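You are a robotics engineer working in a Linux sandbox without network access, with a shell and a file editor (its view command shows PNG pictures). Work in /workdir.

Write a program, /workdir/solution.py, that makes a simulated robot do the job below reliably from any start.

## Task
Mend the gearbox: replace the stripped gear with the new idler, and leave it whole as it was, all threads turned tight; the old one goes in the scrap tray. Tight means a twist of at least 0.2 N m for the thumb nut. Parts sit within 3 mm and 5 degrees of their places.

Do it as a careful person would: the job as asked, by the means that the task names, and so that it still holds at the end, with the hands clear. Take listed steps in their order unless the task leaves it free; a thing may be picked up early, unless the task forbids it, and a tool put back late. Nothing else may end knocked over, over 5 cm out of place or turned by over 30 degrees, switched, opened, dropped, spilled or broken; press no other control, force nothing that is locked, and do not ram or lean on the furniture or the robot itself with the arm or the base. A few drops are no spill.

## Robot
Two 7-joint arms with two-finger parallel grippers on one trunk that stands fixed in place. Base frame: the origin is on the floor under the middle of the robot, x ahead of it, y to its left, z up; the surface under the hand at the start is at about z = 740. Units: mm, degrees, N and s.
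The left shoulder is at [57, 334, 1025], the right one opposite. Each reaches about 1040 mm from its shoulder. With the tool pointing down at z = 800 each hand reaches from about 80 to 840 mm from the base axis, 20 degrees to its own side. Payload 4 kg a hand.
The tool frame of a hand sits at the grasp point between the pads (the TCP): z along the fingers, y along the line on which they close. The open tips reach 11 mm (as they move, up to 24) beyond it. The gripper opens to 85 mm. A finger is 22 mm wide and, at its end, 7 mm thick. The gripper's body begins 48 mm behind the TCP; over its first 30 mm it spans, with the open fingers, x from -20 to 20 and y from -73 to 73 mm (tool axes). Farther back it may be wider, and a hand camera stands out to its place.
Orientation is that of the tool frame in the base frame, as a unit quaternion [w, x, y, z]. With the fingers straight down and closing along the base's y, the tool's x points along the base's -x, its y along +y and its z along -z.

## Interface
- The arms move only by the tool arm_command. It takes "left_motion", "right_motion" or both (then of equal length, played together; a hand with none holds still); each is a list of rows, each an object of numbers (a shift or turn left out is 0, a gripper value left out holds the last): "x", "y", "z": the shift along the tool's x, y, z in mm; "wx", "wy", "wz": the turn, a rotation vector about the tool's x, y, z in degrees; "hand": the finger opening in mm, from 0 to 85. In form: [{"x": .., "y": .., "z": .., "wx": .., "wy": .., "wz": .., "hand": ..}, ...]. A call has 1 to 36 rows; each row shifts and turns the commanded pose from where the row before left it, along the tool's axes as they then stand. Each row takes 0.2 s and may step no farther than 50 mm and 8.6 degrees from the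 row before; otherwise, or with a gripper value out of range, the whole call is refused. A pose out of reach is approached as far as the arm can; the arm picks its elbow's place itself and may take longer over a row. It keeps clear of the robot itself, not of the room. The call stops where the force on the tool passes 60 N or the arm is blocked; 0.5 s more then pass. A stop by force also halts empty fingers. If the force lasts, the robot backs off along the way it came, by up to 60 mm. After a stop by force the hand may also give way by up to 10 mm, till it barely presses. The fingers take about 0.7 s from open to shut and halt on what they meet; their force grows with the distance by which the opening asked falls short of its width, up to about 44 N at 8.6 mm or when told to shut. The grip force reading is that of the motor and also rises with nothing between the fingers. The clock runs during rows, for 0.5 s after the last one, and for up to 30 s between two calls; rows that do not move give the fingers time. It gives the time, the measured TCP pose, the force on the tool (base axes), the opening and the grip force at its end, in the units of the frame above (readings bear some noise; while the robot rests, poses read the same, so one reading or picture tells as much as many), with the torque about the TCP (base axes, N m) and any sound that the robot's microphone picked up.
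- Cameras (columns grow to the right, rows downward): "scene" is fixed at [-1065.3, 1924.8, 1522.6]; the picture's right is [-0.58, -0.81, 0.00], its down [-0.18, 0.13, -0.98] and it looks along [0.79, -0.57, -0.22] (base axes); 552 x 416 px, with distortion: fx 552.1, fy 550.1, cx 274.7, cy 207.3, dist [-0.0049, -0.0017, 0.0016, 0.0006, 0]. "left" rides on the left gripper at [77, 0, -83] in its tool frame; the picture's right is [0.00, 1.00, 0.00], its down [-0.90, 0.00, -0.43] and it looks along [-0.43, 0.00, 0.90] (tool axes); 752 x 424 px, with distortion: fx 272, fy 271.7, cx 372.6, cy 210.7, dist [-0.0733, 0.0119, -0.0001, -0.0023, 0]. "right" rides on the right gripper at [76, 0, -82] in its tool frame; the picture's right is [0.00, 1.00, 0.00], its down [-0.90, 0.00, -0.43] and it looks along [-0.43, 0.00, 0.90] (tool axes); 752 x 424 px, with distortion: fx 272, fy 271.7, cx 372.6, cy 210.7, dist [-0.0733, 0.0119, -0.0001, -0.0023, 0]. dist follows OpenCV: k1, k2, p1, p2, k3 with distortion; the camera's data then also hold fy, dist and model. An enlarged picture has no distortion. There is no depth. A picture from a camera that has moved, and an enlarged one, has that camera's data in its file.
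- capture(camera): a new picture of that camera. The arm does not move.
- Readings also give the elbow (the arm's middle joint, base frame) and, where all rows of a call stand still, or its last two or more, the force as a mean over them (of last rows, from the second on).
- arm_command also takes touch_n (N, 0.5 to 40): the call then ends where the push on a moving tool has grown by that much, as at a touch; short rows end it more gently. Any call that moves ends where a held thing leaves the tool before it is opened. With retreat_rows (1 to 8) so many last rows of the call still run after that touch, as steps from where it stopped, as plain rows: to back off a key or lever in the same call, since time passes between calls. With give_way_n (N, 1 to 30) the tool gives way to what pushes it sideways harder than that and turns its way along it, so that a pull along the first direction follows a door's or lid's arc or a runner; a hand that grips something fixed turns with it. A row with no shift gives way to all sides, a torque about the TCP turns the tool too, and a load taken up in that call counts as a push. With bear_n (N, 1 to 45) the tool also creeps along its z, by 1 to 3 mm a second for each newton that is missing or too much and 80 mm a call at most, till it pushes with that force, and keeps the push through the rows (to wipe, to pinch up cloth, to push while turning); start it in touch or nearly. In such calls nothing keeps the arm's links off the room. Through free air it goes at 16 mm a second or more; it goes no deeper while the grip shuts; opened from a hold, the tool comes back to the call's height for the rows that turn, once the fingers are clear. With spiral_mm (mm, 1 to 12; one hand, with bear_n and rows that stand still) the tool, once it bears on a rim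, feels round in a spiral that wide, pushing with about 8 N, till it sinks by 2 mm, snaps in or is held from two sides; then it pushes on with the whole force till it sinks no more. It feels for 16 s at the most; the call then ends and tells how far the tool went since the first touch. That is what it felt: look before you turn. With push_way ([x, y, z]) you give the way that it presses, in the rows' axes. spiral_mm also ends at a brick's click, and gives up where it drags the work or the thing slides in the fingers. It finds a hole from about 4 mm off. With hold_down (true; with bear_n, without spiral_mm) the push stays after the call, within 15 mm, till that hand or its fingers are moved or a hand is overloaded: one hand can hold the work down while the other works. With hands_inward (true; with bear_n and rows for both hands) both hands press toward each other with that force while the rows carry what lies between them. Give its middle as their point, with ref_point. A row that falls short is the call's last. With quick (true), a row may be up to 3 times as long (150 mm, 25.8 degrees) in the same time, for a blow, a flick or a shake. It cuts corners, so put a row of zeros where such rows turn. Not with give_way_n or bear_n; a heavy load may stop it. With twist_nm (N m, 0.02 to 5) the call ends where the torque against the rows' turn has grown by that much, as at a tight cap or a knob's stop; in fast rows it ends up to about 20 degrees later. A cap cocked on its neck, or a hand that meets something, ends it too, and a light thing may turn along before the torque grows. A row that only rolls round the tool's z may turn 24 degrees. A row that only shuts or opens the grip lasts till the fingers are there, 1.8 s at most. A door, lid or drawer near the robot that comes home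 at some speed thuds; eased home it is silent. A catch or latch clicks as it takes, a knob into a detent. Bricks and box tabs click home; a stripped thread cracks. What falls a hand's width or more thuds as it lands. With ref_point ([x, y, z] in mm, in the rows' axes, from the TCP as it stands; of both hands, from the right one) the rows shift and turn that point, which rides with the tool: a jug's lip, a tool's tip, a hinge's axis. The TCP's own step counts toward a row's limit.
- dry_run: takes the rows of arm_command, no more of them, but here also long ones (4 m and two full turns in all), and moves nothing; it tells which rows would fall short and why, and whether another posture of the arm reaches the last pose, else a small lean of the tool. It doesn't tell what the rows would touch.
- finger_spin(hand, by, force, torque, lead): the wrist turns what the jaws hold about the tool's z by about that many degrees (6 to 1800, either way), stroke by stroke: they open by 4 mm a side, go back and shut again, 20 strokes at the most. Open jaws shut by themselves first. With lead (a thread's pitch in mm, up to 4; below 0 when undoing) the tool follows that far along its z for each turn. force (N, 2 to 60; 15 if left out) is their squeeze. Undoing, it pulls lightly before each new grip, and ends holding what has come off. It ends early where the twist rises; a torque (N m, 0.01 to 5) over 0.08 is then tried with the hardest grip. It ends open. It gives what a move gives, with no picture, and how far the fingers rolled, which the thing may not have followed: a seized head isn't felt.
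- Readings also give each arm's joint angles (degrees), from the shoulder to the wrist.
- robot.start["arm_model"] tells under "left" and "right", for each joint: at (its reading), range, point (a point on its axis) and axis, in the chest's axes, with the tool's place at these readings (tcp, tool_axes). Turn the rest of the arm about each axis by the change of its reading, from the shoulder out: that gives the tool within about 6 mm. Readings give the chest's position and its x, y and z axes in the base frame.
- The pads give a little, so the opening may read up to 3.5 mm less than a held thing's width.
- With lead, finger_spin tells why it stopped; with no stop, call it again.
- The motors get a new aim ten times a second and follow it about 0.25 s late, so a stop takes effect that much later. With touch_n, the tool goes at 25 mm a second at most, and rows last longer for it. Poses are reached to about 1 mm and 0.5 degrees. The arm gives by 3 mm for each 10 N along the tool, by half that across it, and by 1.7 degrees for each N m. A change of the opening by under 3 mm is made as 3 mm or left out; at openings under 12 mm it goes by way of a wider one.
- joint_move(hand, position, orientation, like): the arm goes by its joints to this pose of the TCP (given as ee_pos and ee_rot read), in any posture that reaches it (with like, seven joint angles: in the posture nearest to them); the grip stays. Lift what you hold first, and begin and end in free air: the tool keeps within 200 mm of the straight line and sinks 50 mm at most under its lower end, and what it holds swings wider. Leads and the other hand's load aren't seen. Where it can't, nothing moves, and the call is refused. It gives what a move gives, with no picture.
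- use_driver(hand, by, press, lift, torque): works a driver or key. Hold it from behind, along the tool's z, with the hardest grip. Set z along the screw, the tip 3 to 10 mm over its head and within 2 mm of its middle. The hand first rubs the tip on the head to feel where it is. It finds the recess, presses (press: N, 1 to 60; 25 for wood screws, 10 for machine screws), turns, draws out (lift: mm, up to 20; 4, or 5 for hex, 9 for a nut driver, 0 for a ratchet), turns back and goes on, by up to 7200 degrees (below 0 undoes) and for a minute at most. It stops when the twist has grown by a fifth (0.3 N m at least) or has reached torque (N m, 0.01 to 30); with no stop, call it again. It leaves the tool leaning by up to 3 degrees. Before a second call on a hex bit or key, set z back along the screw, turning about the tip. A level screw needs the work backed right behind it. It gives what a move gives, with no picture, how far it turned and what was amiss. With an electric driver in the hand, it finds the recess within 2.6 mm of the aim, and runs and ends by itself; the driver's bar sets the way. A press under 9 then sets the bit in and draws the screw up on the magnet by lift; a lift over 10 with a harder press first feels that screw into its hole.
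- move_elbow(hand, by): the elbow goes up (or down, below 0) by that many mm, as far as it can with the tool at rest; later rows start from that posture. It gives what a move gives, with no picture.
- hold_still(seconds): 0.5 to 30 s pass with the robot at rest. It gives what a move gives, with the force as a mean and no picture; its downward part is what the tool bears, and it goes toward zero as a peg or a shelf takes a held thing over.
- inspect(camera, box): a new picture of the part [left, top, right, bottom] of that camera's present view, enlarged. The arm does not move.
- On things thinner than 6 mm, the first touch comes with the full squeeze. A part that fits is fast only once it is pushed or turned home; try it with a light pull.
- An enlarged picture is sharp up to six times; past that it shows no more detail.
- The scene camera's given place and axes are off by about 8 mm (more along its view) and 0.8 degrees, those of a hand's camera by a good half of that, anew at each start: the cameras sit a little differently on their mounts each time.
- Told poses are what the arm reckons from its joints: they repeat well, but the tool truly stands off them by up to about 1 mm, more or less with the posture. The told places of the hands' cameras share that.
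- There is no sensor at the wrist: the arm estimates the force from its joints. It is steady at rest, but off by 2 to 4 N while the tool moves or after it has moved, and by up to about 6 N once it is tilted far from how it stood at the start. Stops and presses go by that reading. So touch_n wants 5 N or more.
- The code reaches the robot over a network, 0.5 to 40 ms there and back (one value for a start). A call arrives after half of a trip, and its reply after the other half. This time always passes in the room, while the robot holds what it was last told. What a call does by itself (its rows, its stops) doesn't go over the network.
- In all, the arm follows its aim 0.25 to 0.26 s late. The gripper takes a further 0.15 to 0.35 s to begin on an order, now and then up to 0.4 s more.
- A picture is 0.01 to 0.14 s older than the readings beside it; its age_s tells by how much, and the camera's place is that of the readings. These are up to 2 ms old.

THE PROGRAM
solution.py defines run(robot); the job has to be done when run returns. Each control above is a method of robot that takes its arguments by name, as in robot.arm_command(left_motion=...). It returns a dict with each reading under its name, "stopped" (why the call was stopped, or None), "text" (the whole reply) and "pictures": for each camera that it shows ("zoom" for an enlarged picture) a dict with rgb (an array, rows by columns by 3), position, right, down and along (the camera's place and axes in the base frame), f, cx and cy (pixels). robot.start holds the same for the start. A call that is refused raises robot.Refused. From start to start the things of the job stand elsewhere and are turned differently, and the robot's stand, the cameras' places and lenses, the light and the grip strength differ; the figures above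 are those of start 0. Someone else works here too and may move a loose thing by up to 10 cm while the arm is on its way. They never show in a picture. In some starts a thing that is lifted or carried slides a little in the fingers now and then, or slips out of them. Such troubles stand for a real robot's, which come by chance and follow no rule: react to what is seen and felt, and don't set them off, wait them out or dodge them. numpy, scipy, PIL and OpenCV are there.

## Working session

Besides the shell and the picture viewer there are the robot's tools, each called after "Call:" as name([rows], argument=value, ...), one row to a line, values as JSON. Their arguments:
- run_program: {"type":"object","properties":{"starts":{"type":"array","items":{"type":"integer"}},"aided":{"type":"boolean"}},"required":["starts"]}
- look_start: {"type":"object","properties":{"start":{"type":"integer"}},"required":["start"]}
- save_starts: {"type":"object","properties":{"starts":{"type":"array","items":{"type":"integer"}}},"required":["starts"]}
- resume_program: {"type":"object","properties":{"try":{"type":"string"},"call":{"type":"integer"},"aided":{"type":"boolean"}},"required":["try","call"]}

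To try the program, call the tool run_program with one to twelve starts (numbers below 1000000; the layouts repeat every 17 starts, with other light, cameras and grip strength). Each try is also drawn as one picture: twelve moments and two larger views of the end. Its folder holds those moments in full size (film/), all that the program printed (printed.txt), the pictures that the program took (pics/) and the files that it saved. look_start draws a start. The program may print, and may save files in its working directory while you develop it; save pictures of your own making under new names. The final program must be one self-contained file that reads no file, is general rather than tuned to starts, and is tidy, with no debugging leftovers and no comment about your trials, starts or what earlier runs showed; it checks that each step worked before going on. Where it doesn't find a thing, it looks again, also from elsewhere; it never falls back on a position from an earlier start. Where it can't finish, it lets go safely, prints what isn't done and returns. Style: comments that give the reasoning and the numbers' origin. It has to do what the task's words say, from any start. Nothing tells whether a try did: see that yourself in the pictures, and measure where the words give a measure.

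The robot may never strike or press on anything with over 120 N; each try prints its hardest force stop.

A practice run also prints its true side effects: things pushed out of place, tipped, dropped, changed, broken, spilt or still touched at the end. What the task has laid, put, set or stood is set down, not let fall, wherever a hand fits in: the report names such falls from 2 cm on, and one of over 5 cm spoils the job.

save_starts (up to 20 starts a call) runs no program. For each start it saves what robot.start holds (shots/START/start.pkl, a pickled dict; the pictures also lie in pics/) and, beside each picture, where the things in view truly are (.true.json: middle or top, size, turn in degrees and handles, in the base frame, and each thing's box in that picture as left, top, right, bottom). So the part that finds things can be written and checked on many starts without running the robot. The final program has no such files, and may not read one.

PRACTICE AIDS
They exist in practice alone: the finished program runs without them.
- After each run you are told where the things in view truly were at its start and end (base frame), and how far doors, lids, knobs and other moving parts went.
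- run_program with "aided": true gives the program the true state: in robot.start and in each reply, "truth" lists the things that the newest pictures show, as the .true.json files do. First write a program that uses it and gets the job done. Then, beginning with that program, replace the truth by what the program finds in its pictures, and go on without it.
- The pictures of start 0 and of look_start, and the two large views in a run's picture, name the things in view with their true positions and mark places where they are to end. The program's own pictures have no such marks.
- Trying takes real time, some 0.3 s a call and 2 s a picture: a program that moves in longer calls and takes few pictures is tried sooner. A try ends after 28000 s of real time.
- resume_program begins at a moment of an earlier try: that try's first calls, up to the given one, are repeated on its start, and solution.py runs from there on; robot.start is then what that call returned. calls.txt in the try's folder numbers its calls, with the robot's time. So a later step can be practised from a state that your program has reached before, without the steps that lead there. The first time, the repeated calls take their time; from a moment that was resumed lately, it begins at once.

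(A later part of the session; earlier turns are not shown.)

View /tmp/m0.png

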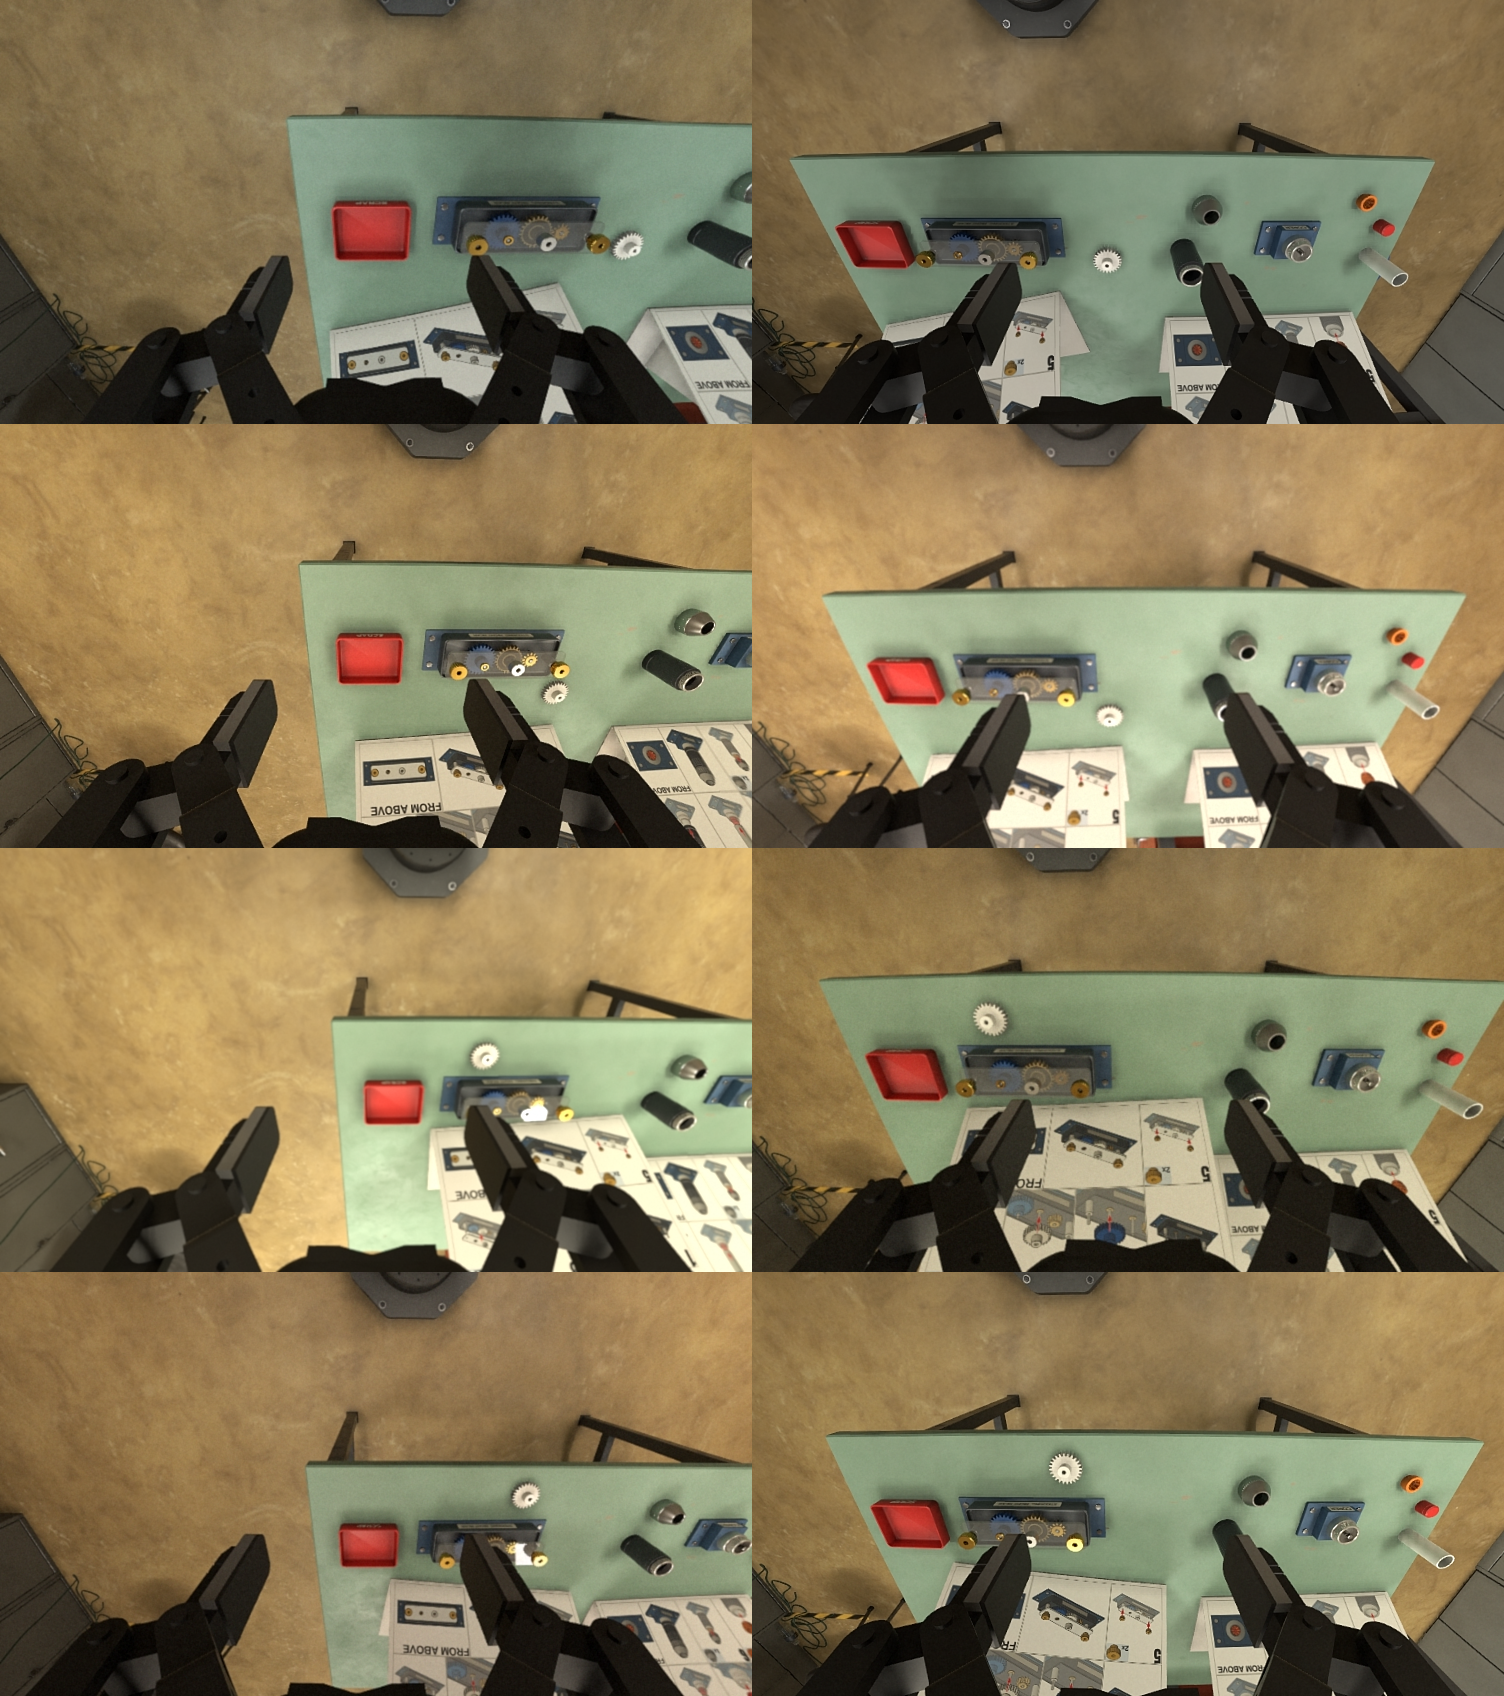

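View /tmp/m1.png

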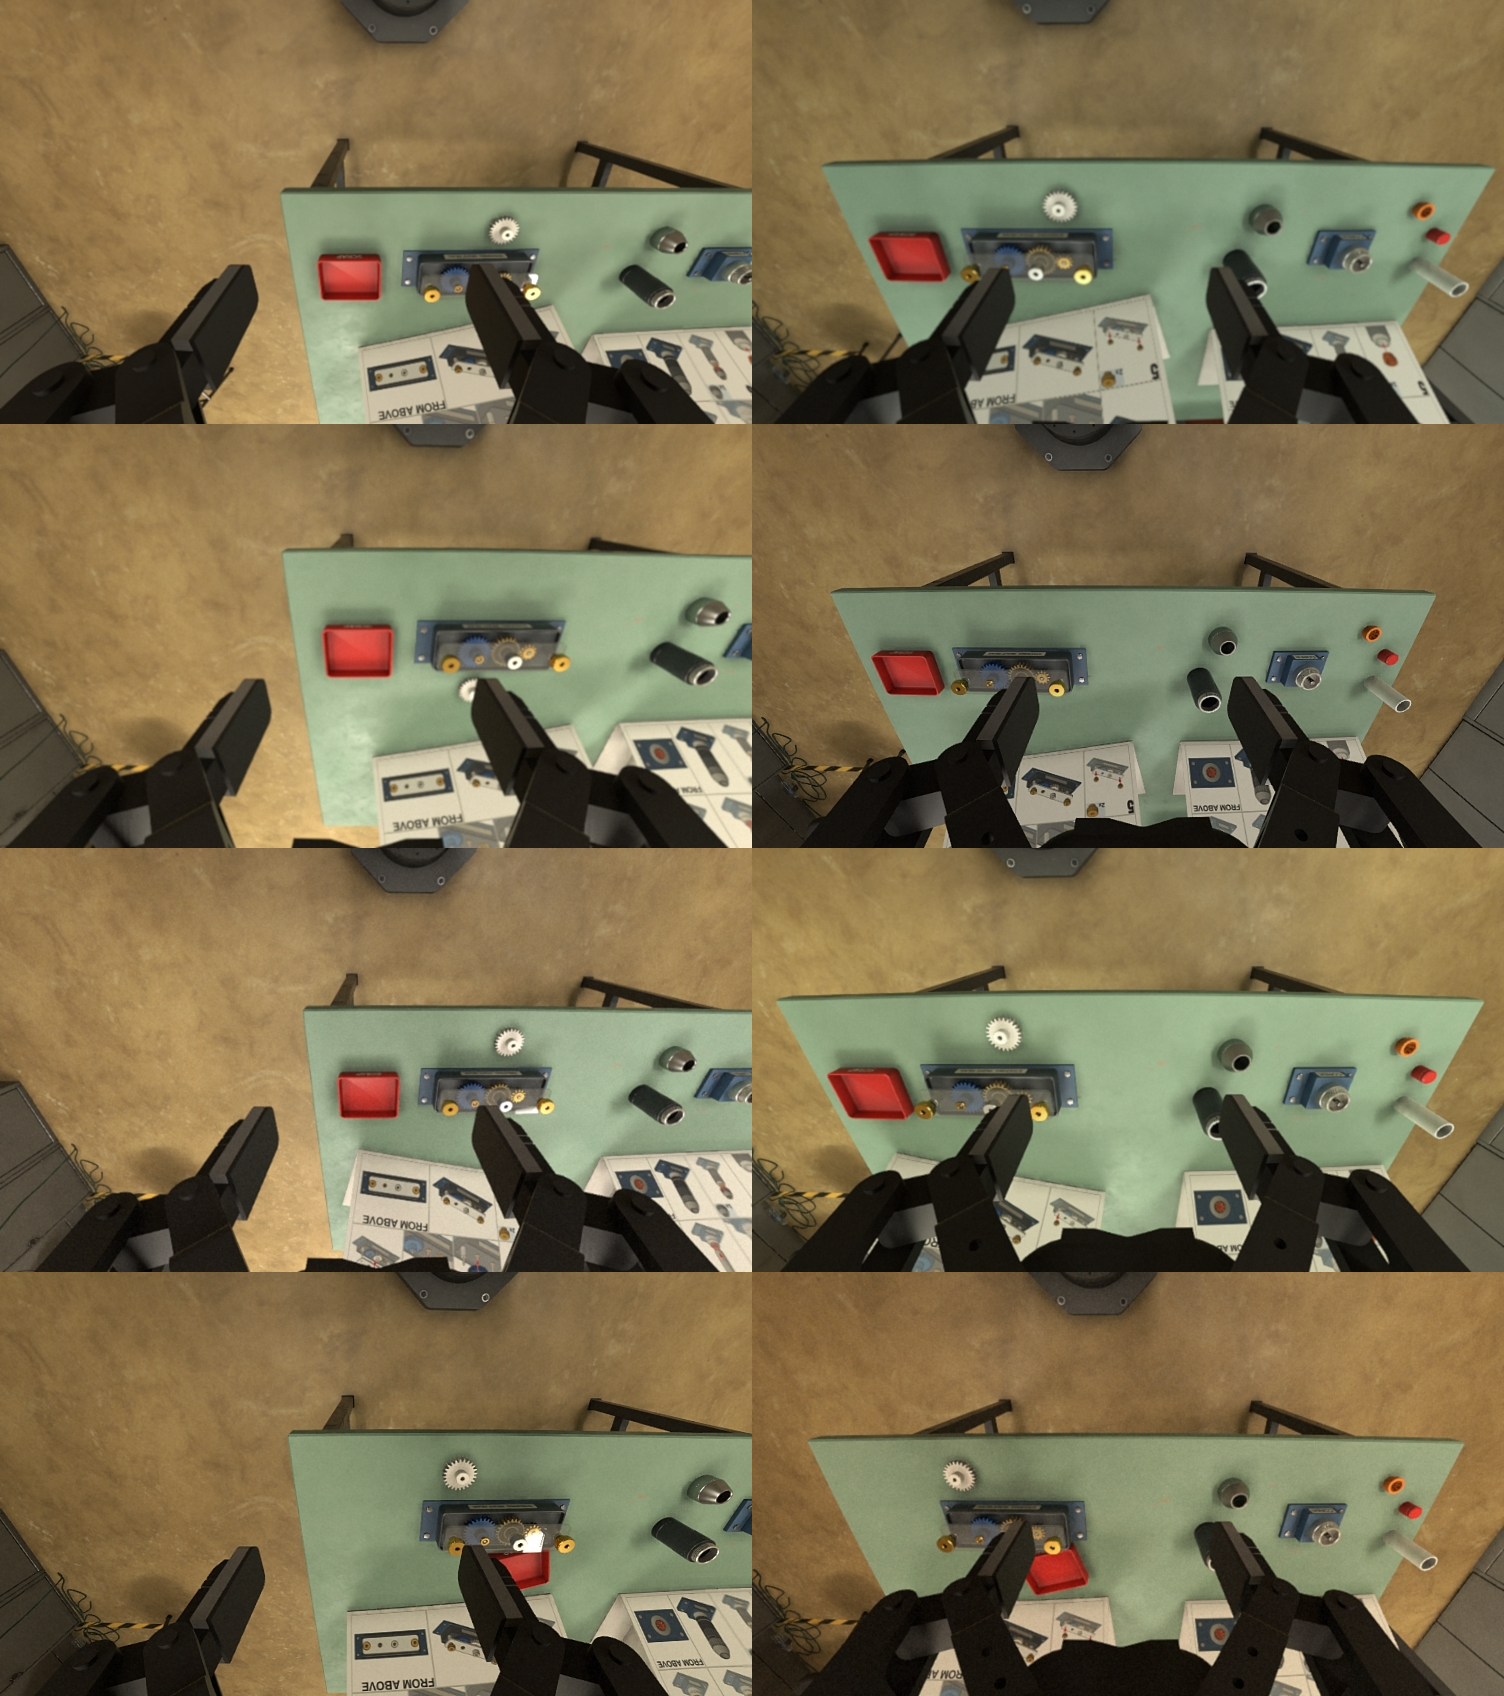

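View /tmp/m2.png

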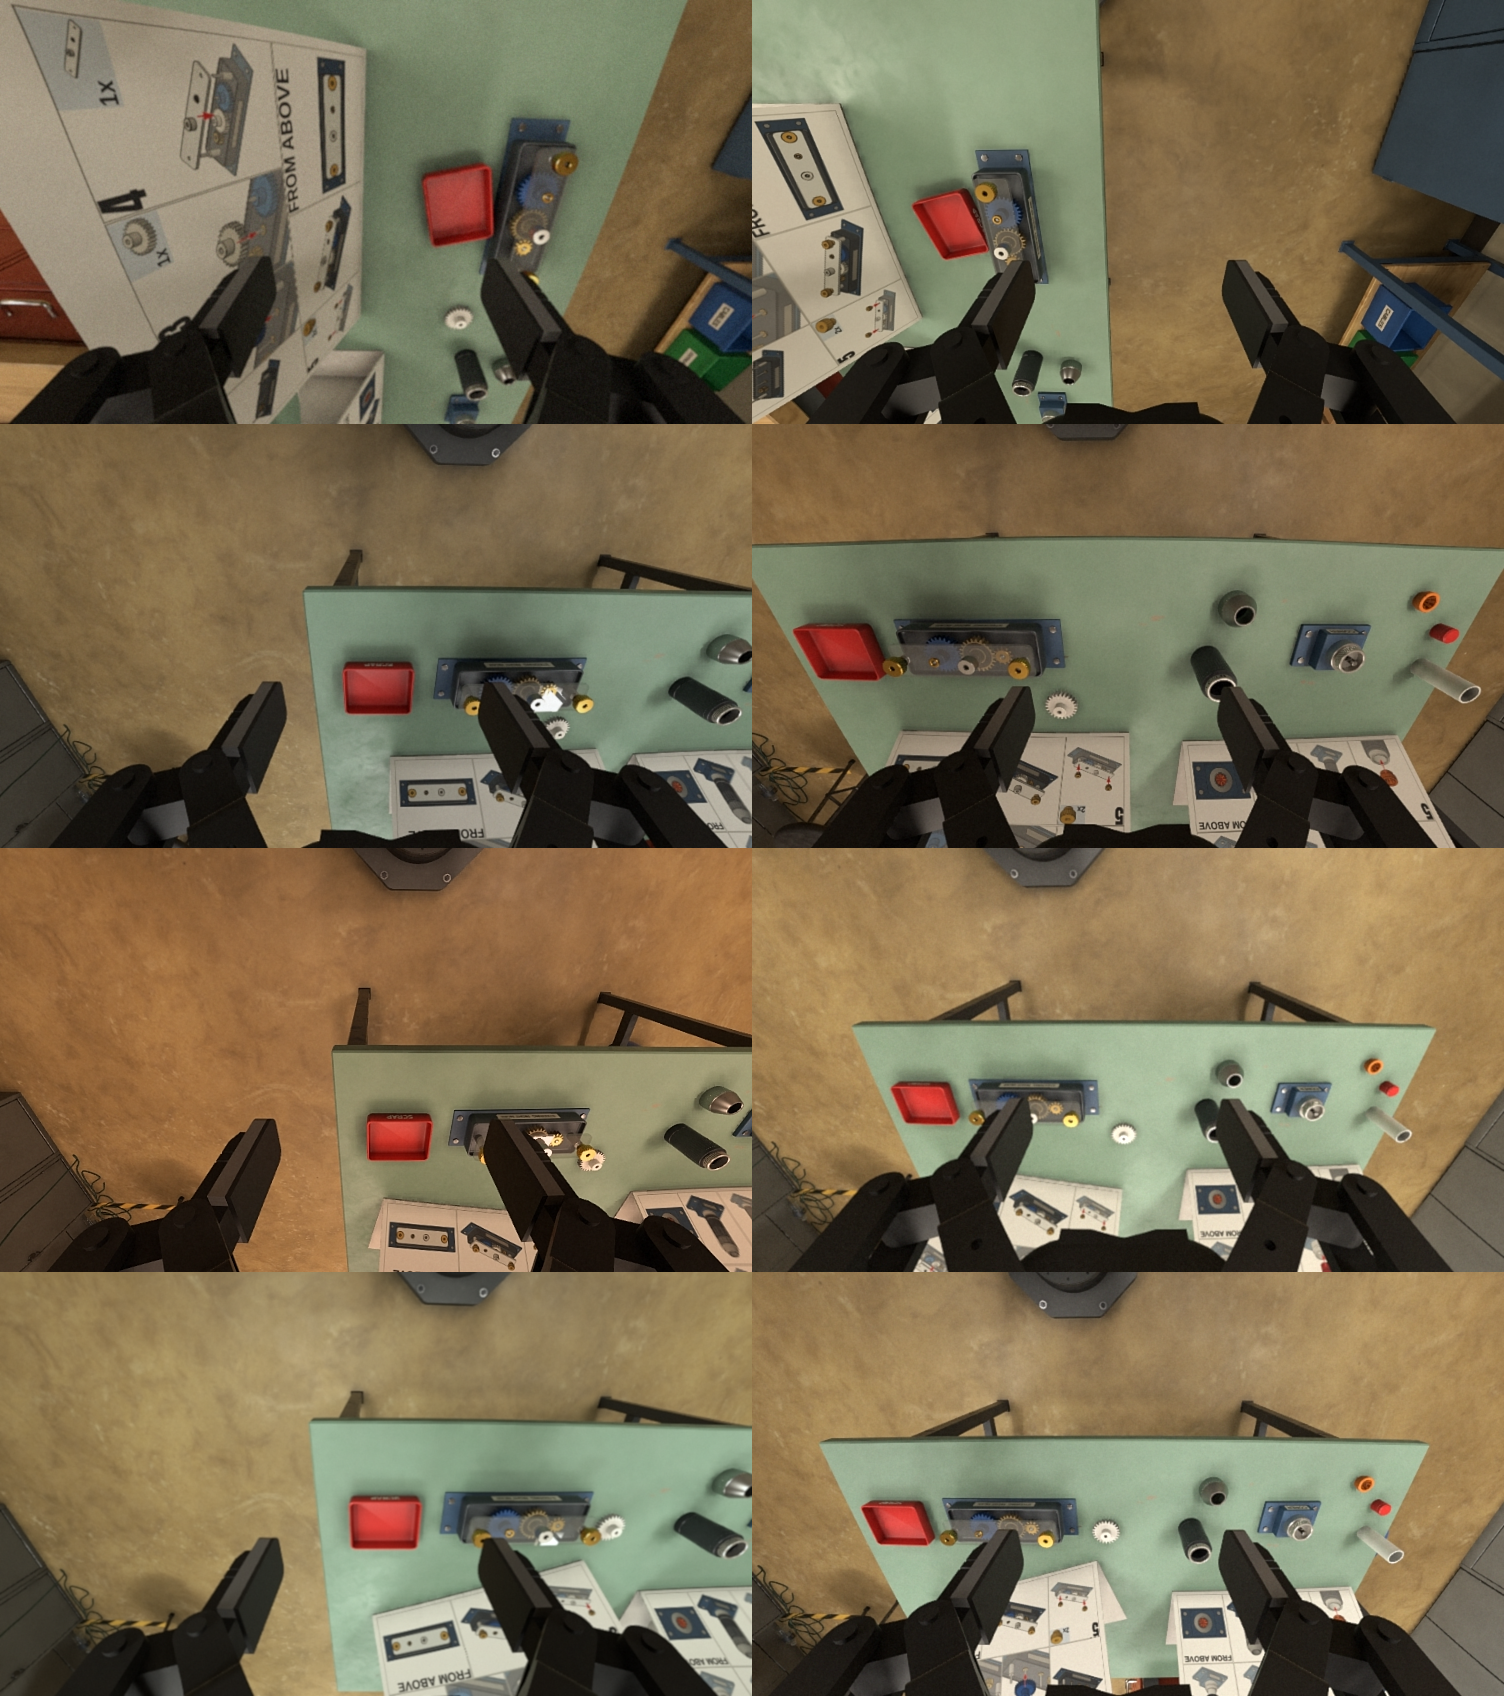

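View /tmp/m3.png

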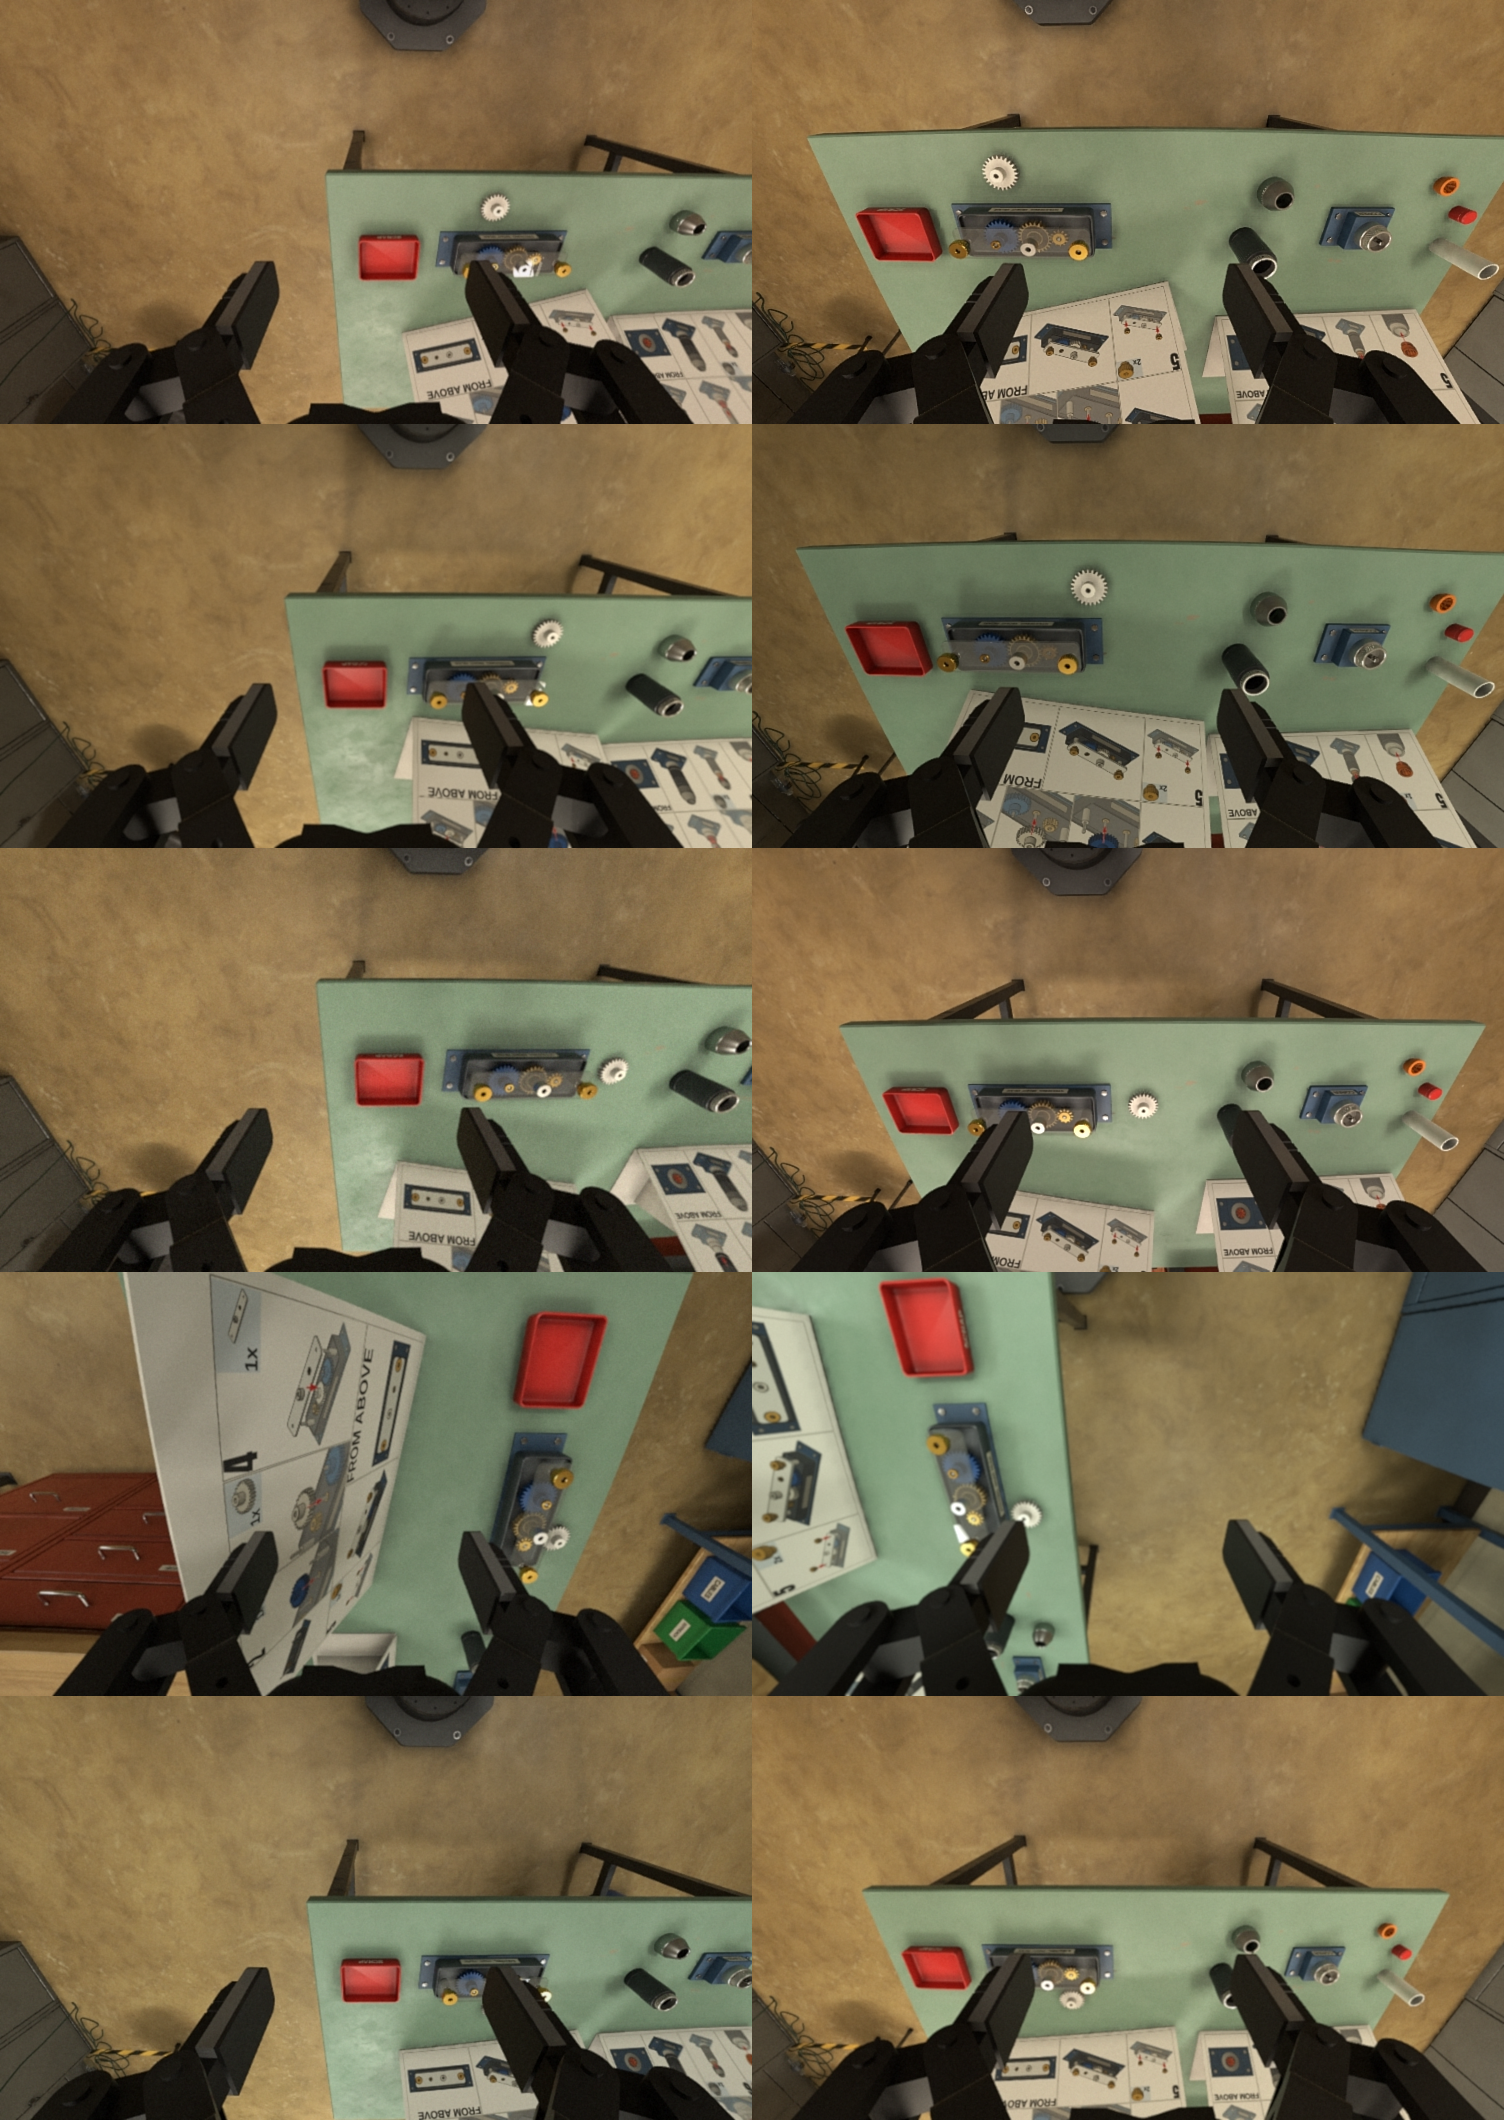

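```bash
mkdir -p /workdir/dev && cd /workdir && cat > dev/xlib.py <<'EOF'
import numpy as np, cv2, time, pickle
from scipy.spatial.transform import Rotation as Rot

def quat_R(q):
    return Rot.from_quat([q[1], q[2], q[3], q[0]]).as_matrix()
def R_quat(R):
    q = Rot.from_matrix(R).as_quat()
    return [float(q[3]), float(q[0]), float(q[1]), float(q[2])]
DOWN = np.diag([-1., 1., -1.])
def down(yaw=0., pitch=0.):
    return Rot.from_euler('z', yaw, degrees=True).as_matrix() @ DOWN @ Rot.from_euler('y', pitch, degrees=True).as_matrix()

class X:
    def __init__(s, robot, hand='right'):
        s.r = robot; s.h = hand; s.last = robot.start; s.n = 0
    def pose(s):
        return np.array(s.last[s.h + '_ee_pos'], float), quat_R(s.last[s.h + '_ee_rot'])
    def show(s, tag):
        l = s.last; h = s.h
        p, R = s.pose()
        yaw = np.degrees(np.arctan2(-R[1, 0], -R[0, 0]))
        extra = [x for x in l['text'].split('\n') if not x.startswith(('left_', 'right_', 'chest', 'time'))]
        print(f"{tag}: t={l['time']} p={p} yaw={yaw:.1f} z={np.round(R[:,2],3)} F={l[h+'_wrist_force']} T={l[h+'_wrist_torque']} w={l[h+'_grip_width']} g={l[h+'_grasp_force']} J={l[h+'_joint angles']} stop={l['stopped']} pics={list(l.get('pictures',{}))} {extra}")
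    def rows(s, p1, R1=None, hand=None, step=40., astep=8.):
        p0, R0 = s.pose()
        if R1 is None: R1 = R0
        p1 = np.array(p1, float)
        rv = Rot.from_matrix(R0.T @ R1).as_rotvec()
        n = int(max(1, np.ceil(np.linalg.norm(p1 - p0) / step), np.ceil(np.degrees(np.linalg.norm(rv)) / astep)))
        out = []
        for i in range(n):
            Ri = R0 @ Rot.from_rotvec(rv * i / n).as_matrix()
            d = Ri.T @ (p1 - p0) / n; w = np.degrees(rv) / n
            row = dict(x=float(d[0]), y=float(d[1]), z=float(d[2]), wx=float(w[0]), wy=float(w[1]), wz=float(w[2]))
            if hand is not None: row['hand'] = hand
            out.append(row)
        return out
    def cmd(s, rows, tag='cmd', **kw):
        for i in range(0, len(rows), 36):
            s.last = s.r.arm_command(**{s.h + '_motion': rows[i:i + 36]}, **kw)
        s.show(tag)
        return s.last
    def go(s, p1, R1=None, hand=None, step=40., astep=8., tag='go', **kw):
        return s.cmd(s.rows(p1, R1, hand, step, astep), tag, **kw)
    def call(s, name, **kw):
        s.last = getattr(s.r, name)(**kw); s.show(name + str(kw)); return s.last
    def save(s, pic, name):
        cv2.imwrite(name + '.png', pic['rgb'][:, :, ::-1])
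        pickle.dump((pic, {k: v for k, v in s.last.items() if k != 'pictures'}), open(name + '.pkl', 'wb'))
    def snap(s, name, cam=None):
        cam = cam or s.h
        r = s.r.capture(camera=cam); pic = r['pictures'][cam]; s.save(pic, name); return pic
    def zoom(s, name, box, cam=None):
        r = s.r.inspect(camera=cam or s.h, box=box); pic = r['pictures']['zoom']; s.save(pic, name)
        print(name, {k: (v if k != 'rgb' else v.shape) for k, v in pic.items()})
        return pic
EOF
cat > dev/e1.py <<'EOF'
def run(robot):
    x = X(robot, 'right')
    print([a for a in dir(robot) if not a.startswith('_')])
    x.go([560, 0, 1000], down(0, -50))
    print(x.last['text'], x.last.keys())
    x.snap('leaf')
    x.zoom('leafz', [200, 60, 560, 300])
    x.go([690, 65, 900], down(0, 0))
    x.snap('top')
    x.zoom('topz', [250, 40, 500, 180])
    x.go([600, 65, 830], down(0, -25))
    x.snap('side')
    x.zoom('sidez', [220, 100, 520, 270])
    x.go([560, 65, 950], down(0, 0))
EOF
cat dev/xlib.py dev/e1.py > solution.py
```

```text
(no output)
```

Call:
run_program(starts=[0], aided=true)

```text
start 0: the program ran to its end; ended at 9 s after 10 calls; force stops 0; side effects: none; picture: runs/002_start0/film.png
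truly, at the start (base frame, mm): output gear middle [630.0, 28.0, 778.0], turned -90.0 degrees; idler middle [675.0, 267.0, 751.0], turned 72.0 degrees; gearbox cover middle [630.0, 65.0, 799.0], turned -90.0 degrees; thumb nut middle [630.0, 149.0, 805.0], turned -90.0 degrees; thumb nut middle [630.0, -19.0, 805.0], turned -90.0 degrees; stripped gear middle [630.0, 78.0, 778.0], turned -83.0 degrees; steer scrap top [640.0, -155.0, 744.0], turned -90.0 degrees; scrap tray middle [640.0, -155.0, 752.0], turned -90.0 degrees; drive shoe middle [570.0, 435.0, 759.0], turned -90.0 degrees; sampler barrel middle [655.0, 405.0, 780.0], turned -90.0 degrees; leaflet middle [898.0, -7.0, 873.0], turned -75.0 degrees
truly, at the end (base frame, mm): output gear middle [630.0, 28.0, 778.0], turned -90.0 degrees; idler middle [675.0, 267.0, 751.0], turned 72.0 degrees; gearbox cover middle [630.0, 65.0, 799.0], turned -90.0 degrees; thumb nut middle [630.0, 149.0, 805.0], turned -90.0 degrees; thumb nut middle [630.0, -19.0, 805.0], turned -90.0 degrees; stripped gear middle [630.0, 78.0, 778.0], turned -83.0 degrees; steer scrap top [640.0, -155.0, 744.0], turned -90.0 degrees; scrap tray middle [640.0, -155.0, 752.0], turned -90.0 degrees; drive shoe middle [570.0, 435.0, 759.0], turned -90.0 degrees; leaflet middle [898.0, -7.0, 873.0], turned -75.0 degrees; sampler barrel middle [655.0, 405.0, 780.0], turned -90.0 degrees
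6, 1.2, 2.8]
right_wrist_torque: [-0.22, 0.69, -0.36]
right_grip_width: 85.1
right_grasp_force: 0.0
right_joint angles: [47.6, 26.2, -5.2, 104.1, 74.5, 40.9, 71.7]
right_elbow: [189.0, -197.0, 1403.1]
right joints allow a turn about the tool's z of: [330.0, -100.0]
chest position: [0.0, 0.2, 1024.9]
chest axes: [[1.0, 0.0, 0.0], [0.0, 1.0, 0.0], [0.0, 0.0, 1.0]] dict_keys(['stopped', 'text', 'time', 'left_ee_pos', 'left_ee_rot', 'left_wrist_force', 'left_wrist_torque', 'left_grip_width', 'left_grasp_force', 'left_joint angles', 'left_elbow', 'right_ee_pos', 'right_ee_rot', 'right_wrist_force', 'right_wrist_torque', 'right_grip_width', 'right_grasp_force', 'right_joint angles', 'right_elbow', "right joints allow a turn about the tool's z of", 'chest position', 'chest axes', 'truth', 'pictures'])
leafz {'position': array([ 4.481e+02, -4.000e-01,  9.939e+02]), 'right': array([ 0.006 ,  1.    , -0.0016]), 'down': array([0.2548, 0.    , 0.967 ]), 'along': array([ 0.9669, -0.0062, -0.2548]), 'f': 450.3, 'cx': 360.1, 'cy': 265.3, 'age_s': 0.026, 'rgb': (421, 752, 3)}
go: t=5.3 p=[678.2  59.4 908.7] yaw=0.2 z=[ 0.082  0.    -0.997] F=[-1.7, -0.8, -0.6] T=[0.23, 0.04, -0.12] w=85.1 g=0.0 J=[32.7, 74.6, -35.9, 2.3, 38.1, 99.6, 146.5] stop=None pics=[] ['right hand out of reach, approached as far as the arm can: row 7 (row 7: joint 4 at its end (1 is at the shoulder); short by 15.0 mm and 4.0 degrees)', "right joints allow a turn about the tool's z of: [320.0, -30.0]"]
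topz {'position': array([595. ,  57.9, 983.9]), 'right': array([-7.e-04,  1.e+00, -1.e-03]), 'down': array([0.8649, 0.0012, 0.5018]), 'along': array([ 5.018e-01, -5.000e-04, -8.649e-01]), 'f': 770.6, 'cx': 366.4, 'cy': 507.7, 'age_s': 0.045, 'rgb': (421, 752, 3)}
go: t=7.8 p=[599.7  64.9 829.5] yaw=-0.1 z=[ 0.422  0.004 -0.907] F=[0.1, 0.4, 1.3] T=[-0.02, 0.32, -0.07] w=85.1 g=0.1 J=[34.6, 50.6, -17.3, 77.8, 46.8, 43.4, 104.0] stop=None pics=[] ["right joints allow a turn about the tool's z of: [350.0, -80.0]"]
sidez {'position': array([495.3,  63.6, 871.2]), 'right': array([1.e-04, 1.e+00, 2.e-03]), 'down': array([ 0.6367, -0.0016,  0.7711]), 'along': array([ 0.7711,  0.0011, -0.6367]), 'f': 650.1, 'cx': 380.8, 'cy': 274.6, 'age_s': 0.027, 'rgb': (421, 752, 3)}
go: t=9.3 p=[559.3  65.8 950.6] yaw=0.1 z=[ 0.  0. -1.] F=[-0.7, -1.5, 0.3] T=[0.34, 0.05, -0.06] w=85.1 g=0.0 J=[29.4, 52.9, -26.6, 44.7, 21.0, 85.8, 132.3] stop=None pics=[] ["right joints allow a turn about the tool's z of: [330.0, -50.0]"]
```

```bash
cd /workdir; ls runs runs/002_start0 runs/002_start0/*/; cat runs/002_start0/calls.txt; head -c 1500 runs/002_start0/printed.txt
```

```text
runs:
002_start0

runs/002_start0:
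calls.txt
film
film.png
leaf.pkl
leaf.png
leafz.pkl
leafz.png
pics
printed.txt
side.pkl
side.png
sidez.pkl
sidez.png
solution.py
top.pkl
top.png
topz.pkl
topz.png

runs/002_start0/film/:
00_0s.png
01_0s.png
02_0s.png
03_5s.png
04_5s.png
05_5s.png
06_5s.png
07_5s.png
08_5s.png
09_9s.png
10_9s.png
11_9s.png

runs/002_start0/pics/:
000_left.json
000_left.png
000_right.json
000_right.png
000_scene.json
000_scene.png
002_right.json
002_right.png
003_zoom.json
003_zoom.png
006_right.json
006_right.png
007_zoom.json
007_zoom.png
009_right.json
009_right.png
010_zoom.json
010_zoom.png
1 2.1 s arm_command
2 2.2 s capture
3 2.2 s inspect
4 5.3 s arm_command
5 5.3 s capture
6 5.4 s inspect
7 7.8 s arm_command
8 7.9 s capture
9 8.0 s inspect
10 9.3 s arm_command
['Refused', 'start']
go: t=2.1 p=[5.603e+02 4.000e-01 1.000e+03] yaw=-0.2 z=[ 0.763 -0.003 -0.647] F=[1.6, 1.2, 2.8] T=[-0.22, 0.69, -0.36] w=85.1 g=0.0 J=[47.6, 26.2, -5.2, 104.1, 74.5, 40.9, 71.7] stop=None pics=[] ["right joints allow a turn about the tool's z of: [330.0, -100.0]"]
time: 2.1
left_ee_pos: [459.6, 289.6, 1065.8]
left_ee_rot: [0.0, 0.0, 1.0, 0.0]
left_wrist_force: [-0.2, -0.2, -0.1]
left_wrist_torque: [-0.02, 0.04, -0.09]
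left_grip_width: 85.1
left_grasp_force: 0.0
left_joint angles: [-39.2, 25.5, -68.0, 86.7, 23.7, 83.8, 150.6]
left_elbow: [191.2, 448.9, 1407.0]
right_ee_pos: [560.3, 0.4, 1000.0]
right_ee_rot: [0.42, 0.002, 0.907, -0.001]
right_wrist_force: [1.6, 1.2, 2.8]
right_wrist_torque: [-0.22, 0.69, -0.36]
right_grip_width: 85.1
right_grasp_force: 0.0
right_joint angles: [47.6, 26.2, -5.2, 104.1, 74.5, 40.9, 71.7]
right_elbow: [189.0, -197.0, 1403.1]
right joints allow a turn about the tool's z of: [330.0, -100.0]
chest position: [0.0, 0.2, 1024.9]
chest axes: [[1.0, 0.0, 0.0], [0.0, 1.0, 0.0], [0.0, 0.0, 1.0]] dict_keys(['stopped', 'text', 'time', 'left_ee_pos', 'left_ee_rot', 'left_wrist_force', 'left_wrist_torque', 'left_grip_width', 'left_grasp_force', 'left_joint angles', 'left_elbow', 'right_ee_pos', 'right_ee_rot', 'right_wrist_force', 'right_wrist_torque', 'right_grip_width', 'right_grasp_force', 'right_joint angles', 'right_elbow', "right joints allow a turn about the tool's z of", 'chest position', 'chest axes', 'truth', 'pictures'])
leafz {
```

View /workdir/runs/002_start0/leafz.png

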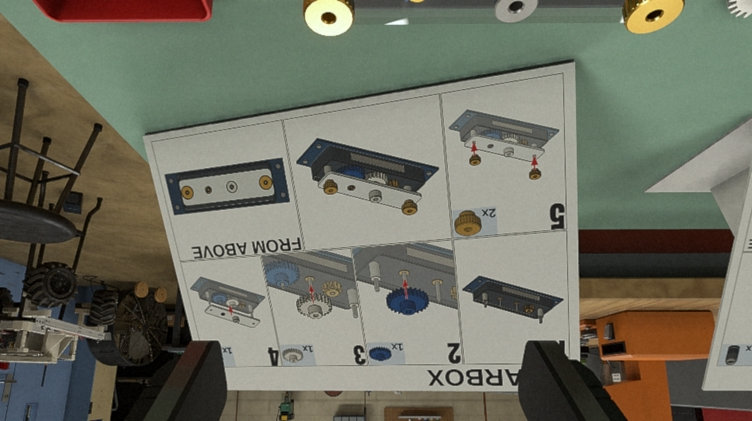

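View /workdir/runs/002_start0/topz.png

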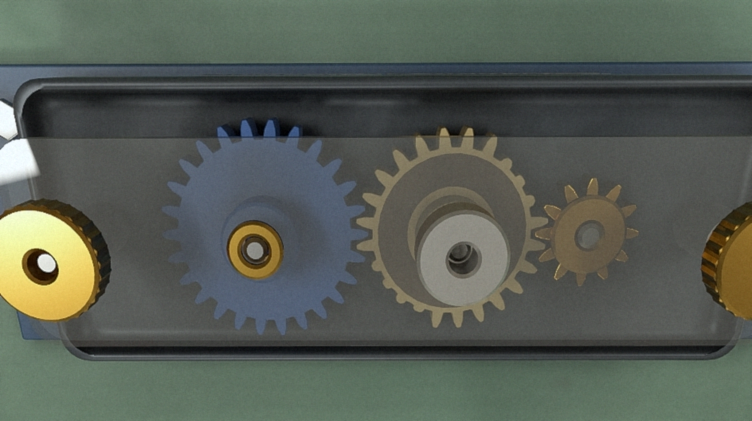

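View /workdir/runs/002_start0/sidez.png

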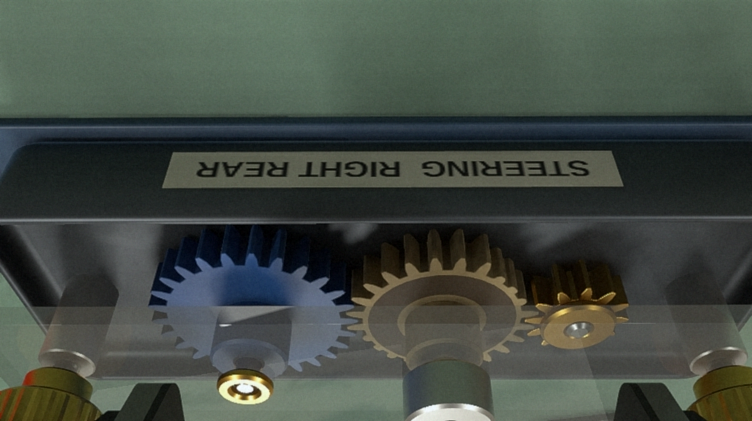

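View /workdir/runs/002_start0/film.png

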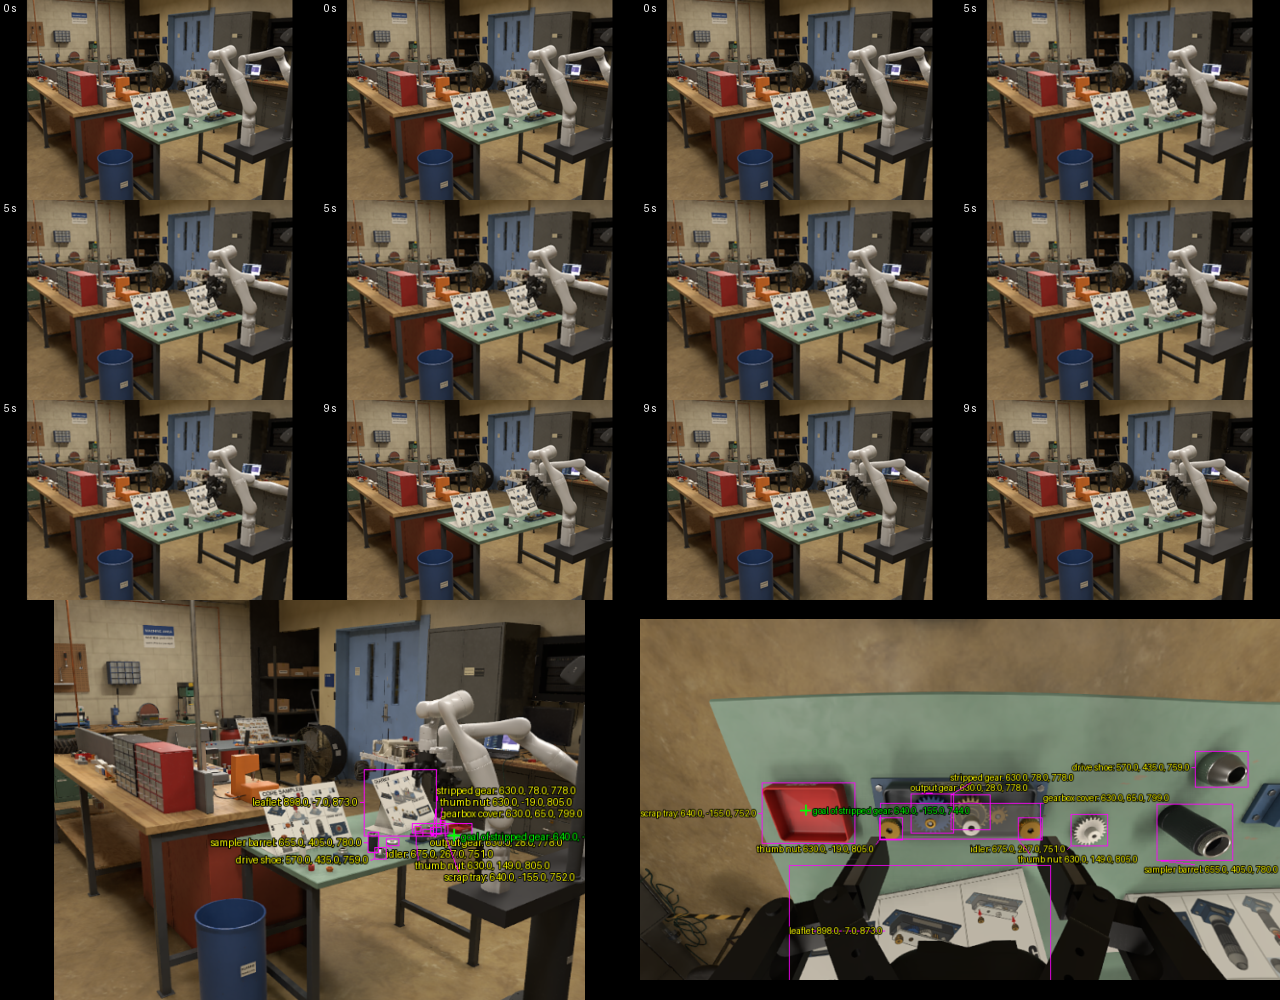

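```bash
cd /workdir && cat >> dev/xlib.py <<'EOF'
    def truth(s, names=None, cam=None):
        r = s.r.capture(camera=cam or 'scene')
        t = r.get('truth')
        if isinstance(t, dict): t = t.get('things', t)
        for th in t:
            if names is None or any(n in th['name'] for n in names):
                print('    T', th['name'], th.get('centre'), th.get('yaw'), th.get('tilt'), th.get('foot_top_z'))
        return t
EOF
cat > dev/e2.py <<'EOF'
def run(robot):
    x = X(robot, 'left')
    print(type(robot.start['truth']), str(robot.start['truth'])[:600])
    x.go([630, 149, 880], down(0), hand=45)
    x.snap('n0')
    x.go([630, 149, 824], down(0), step=20)
    x.go([630, 149, 824], down(0), step=20)
    x.snap('n1')
    x.zoom('n1z', [300, 200, 450, 330])
    for i in range(4):
        x.call('finger_spin', hand='left', by=-720, lead=-1.0, force=30)
        x.truth(['nut'])
        if x.last['left_grip_width'] < 28: break
    x.zoom('n2z', [300, 200, 450, 330])
EOF
cat dev/xlib.py dev/e2.py > solution.py
```

```text
(no output)
```

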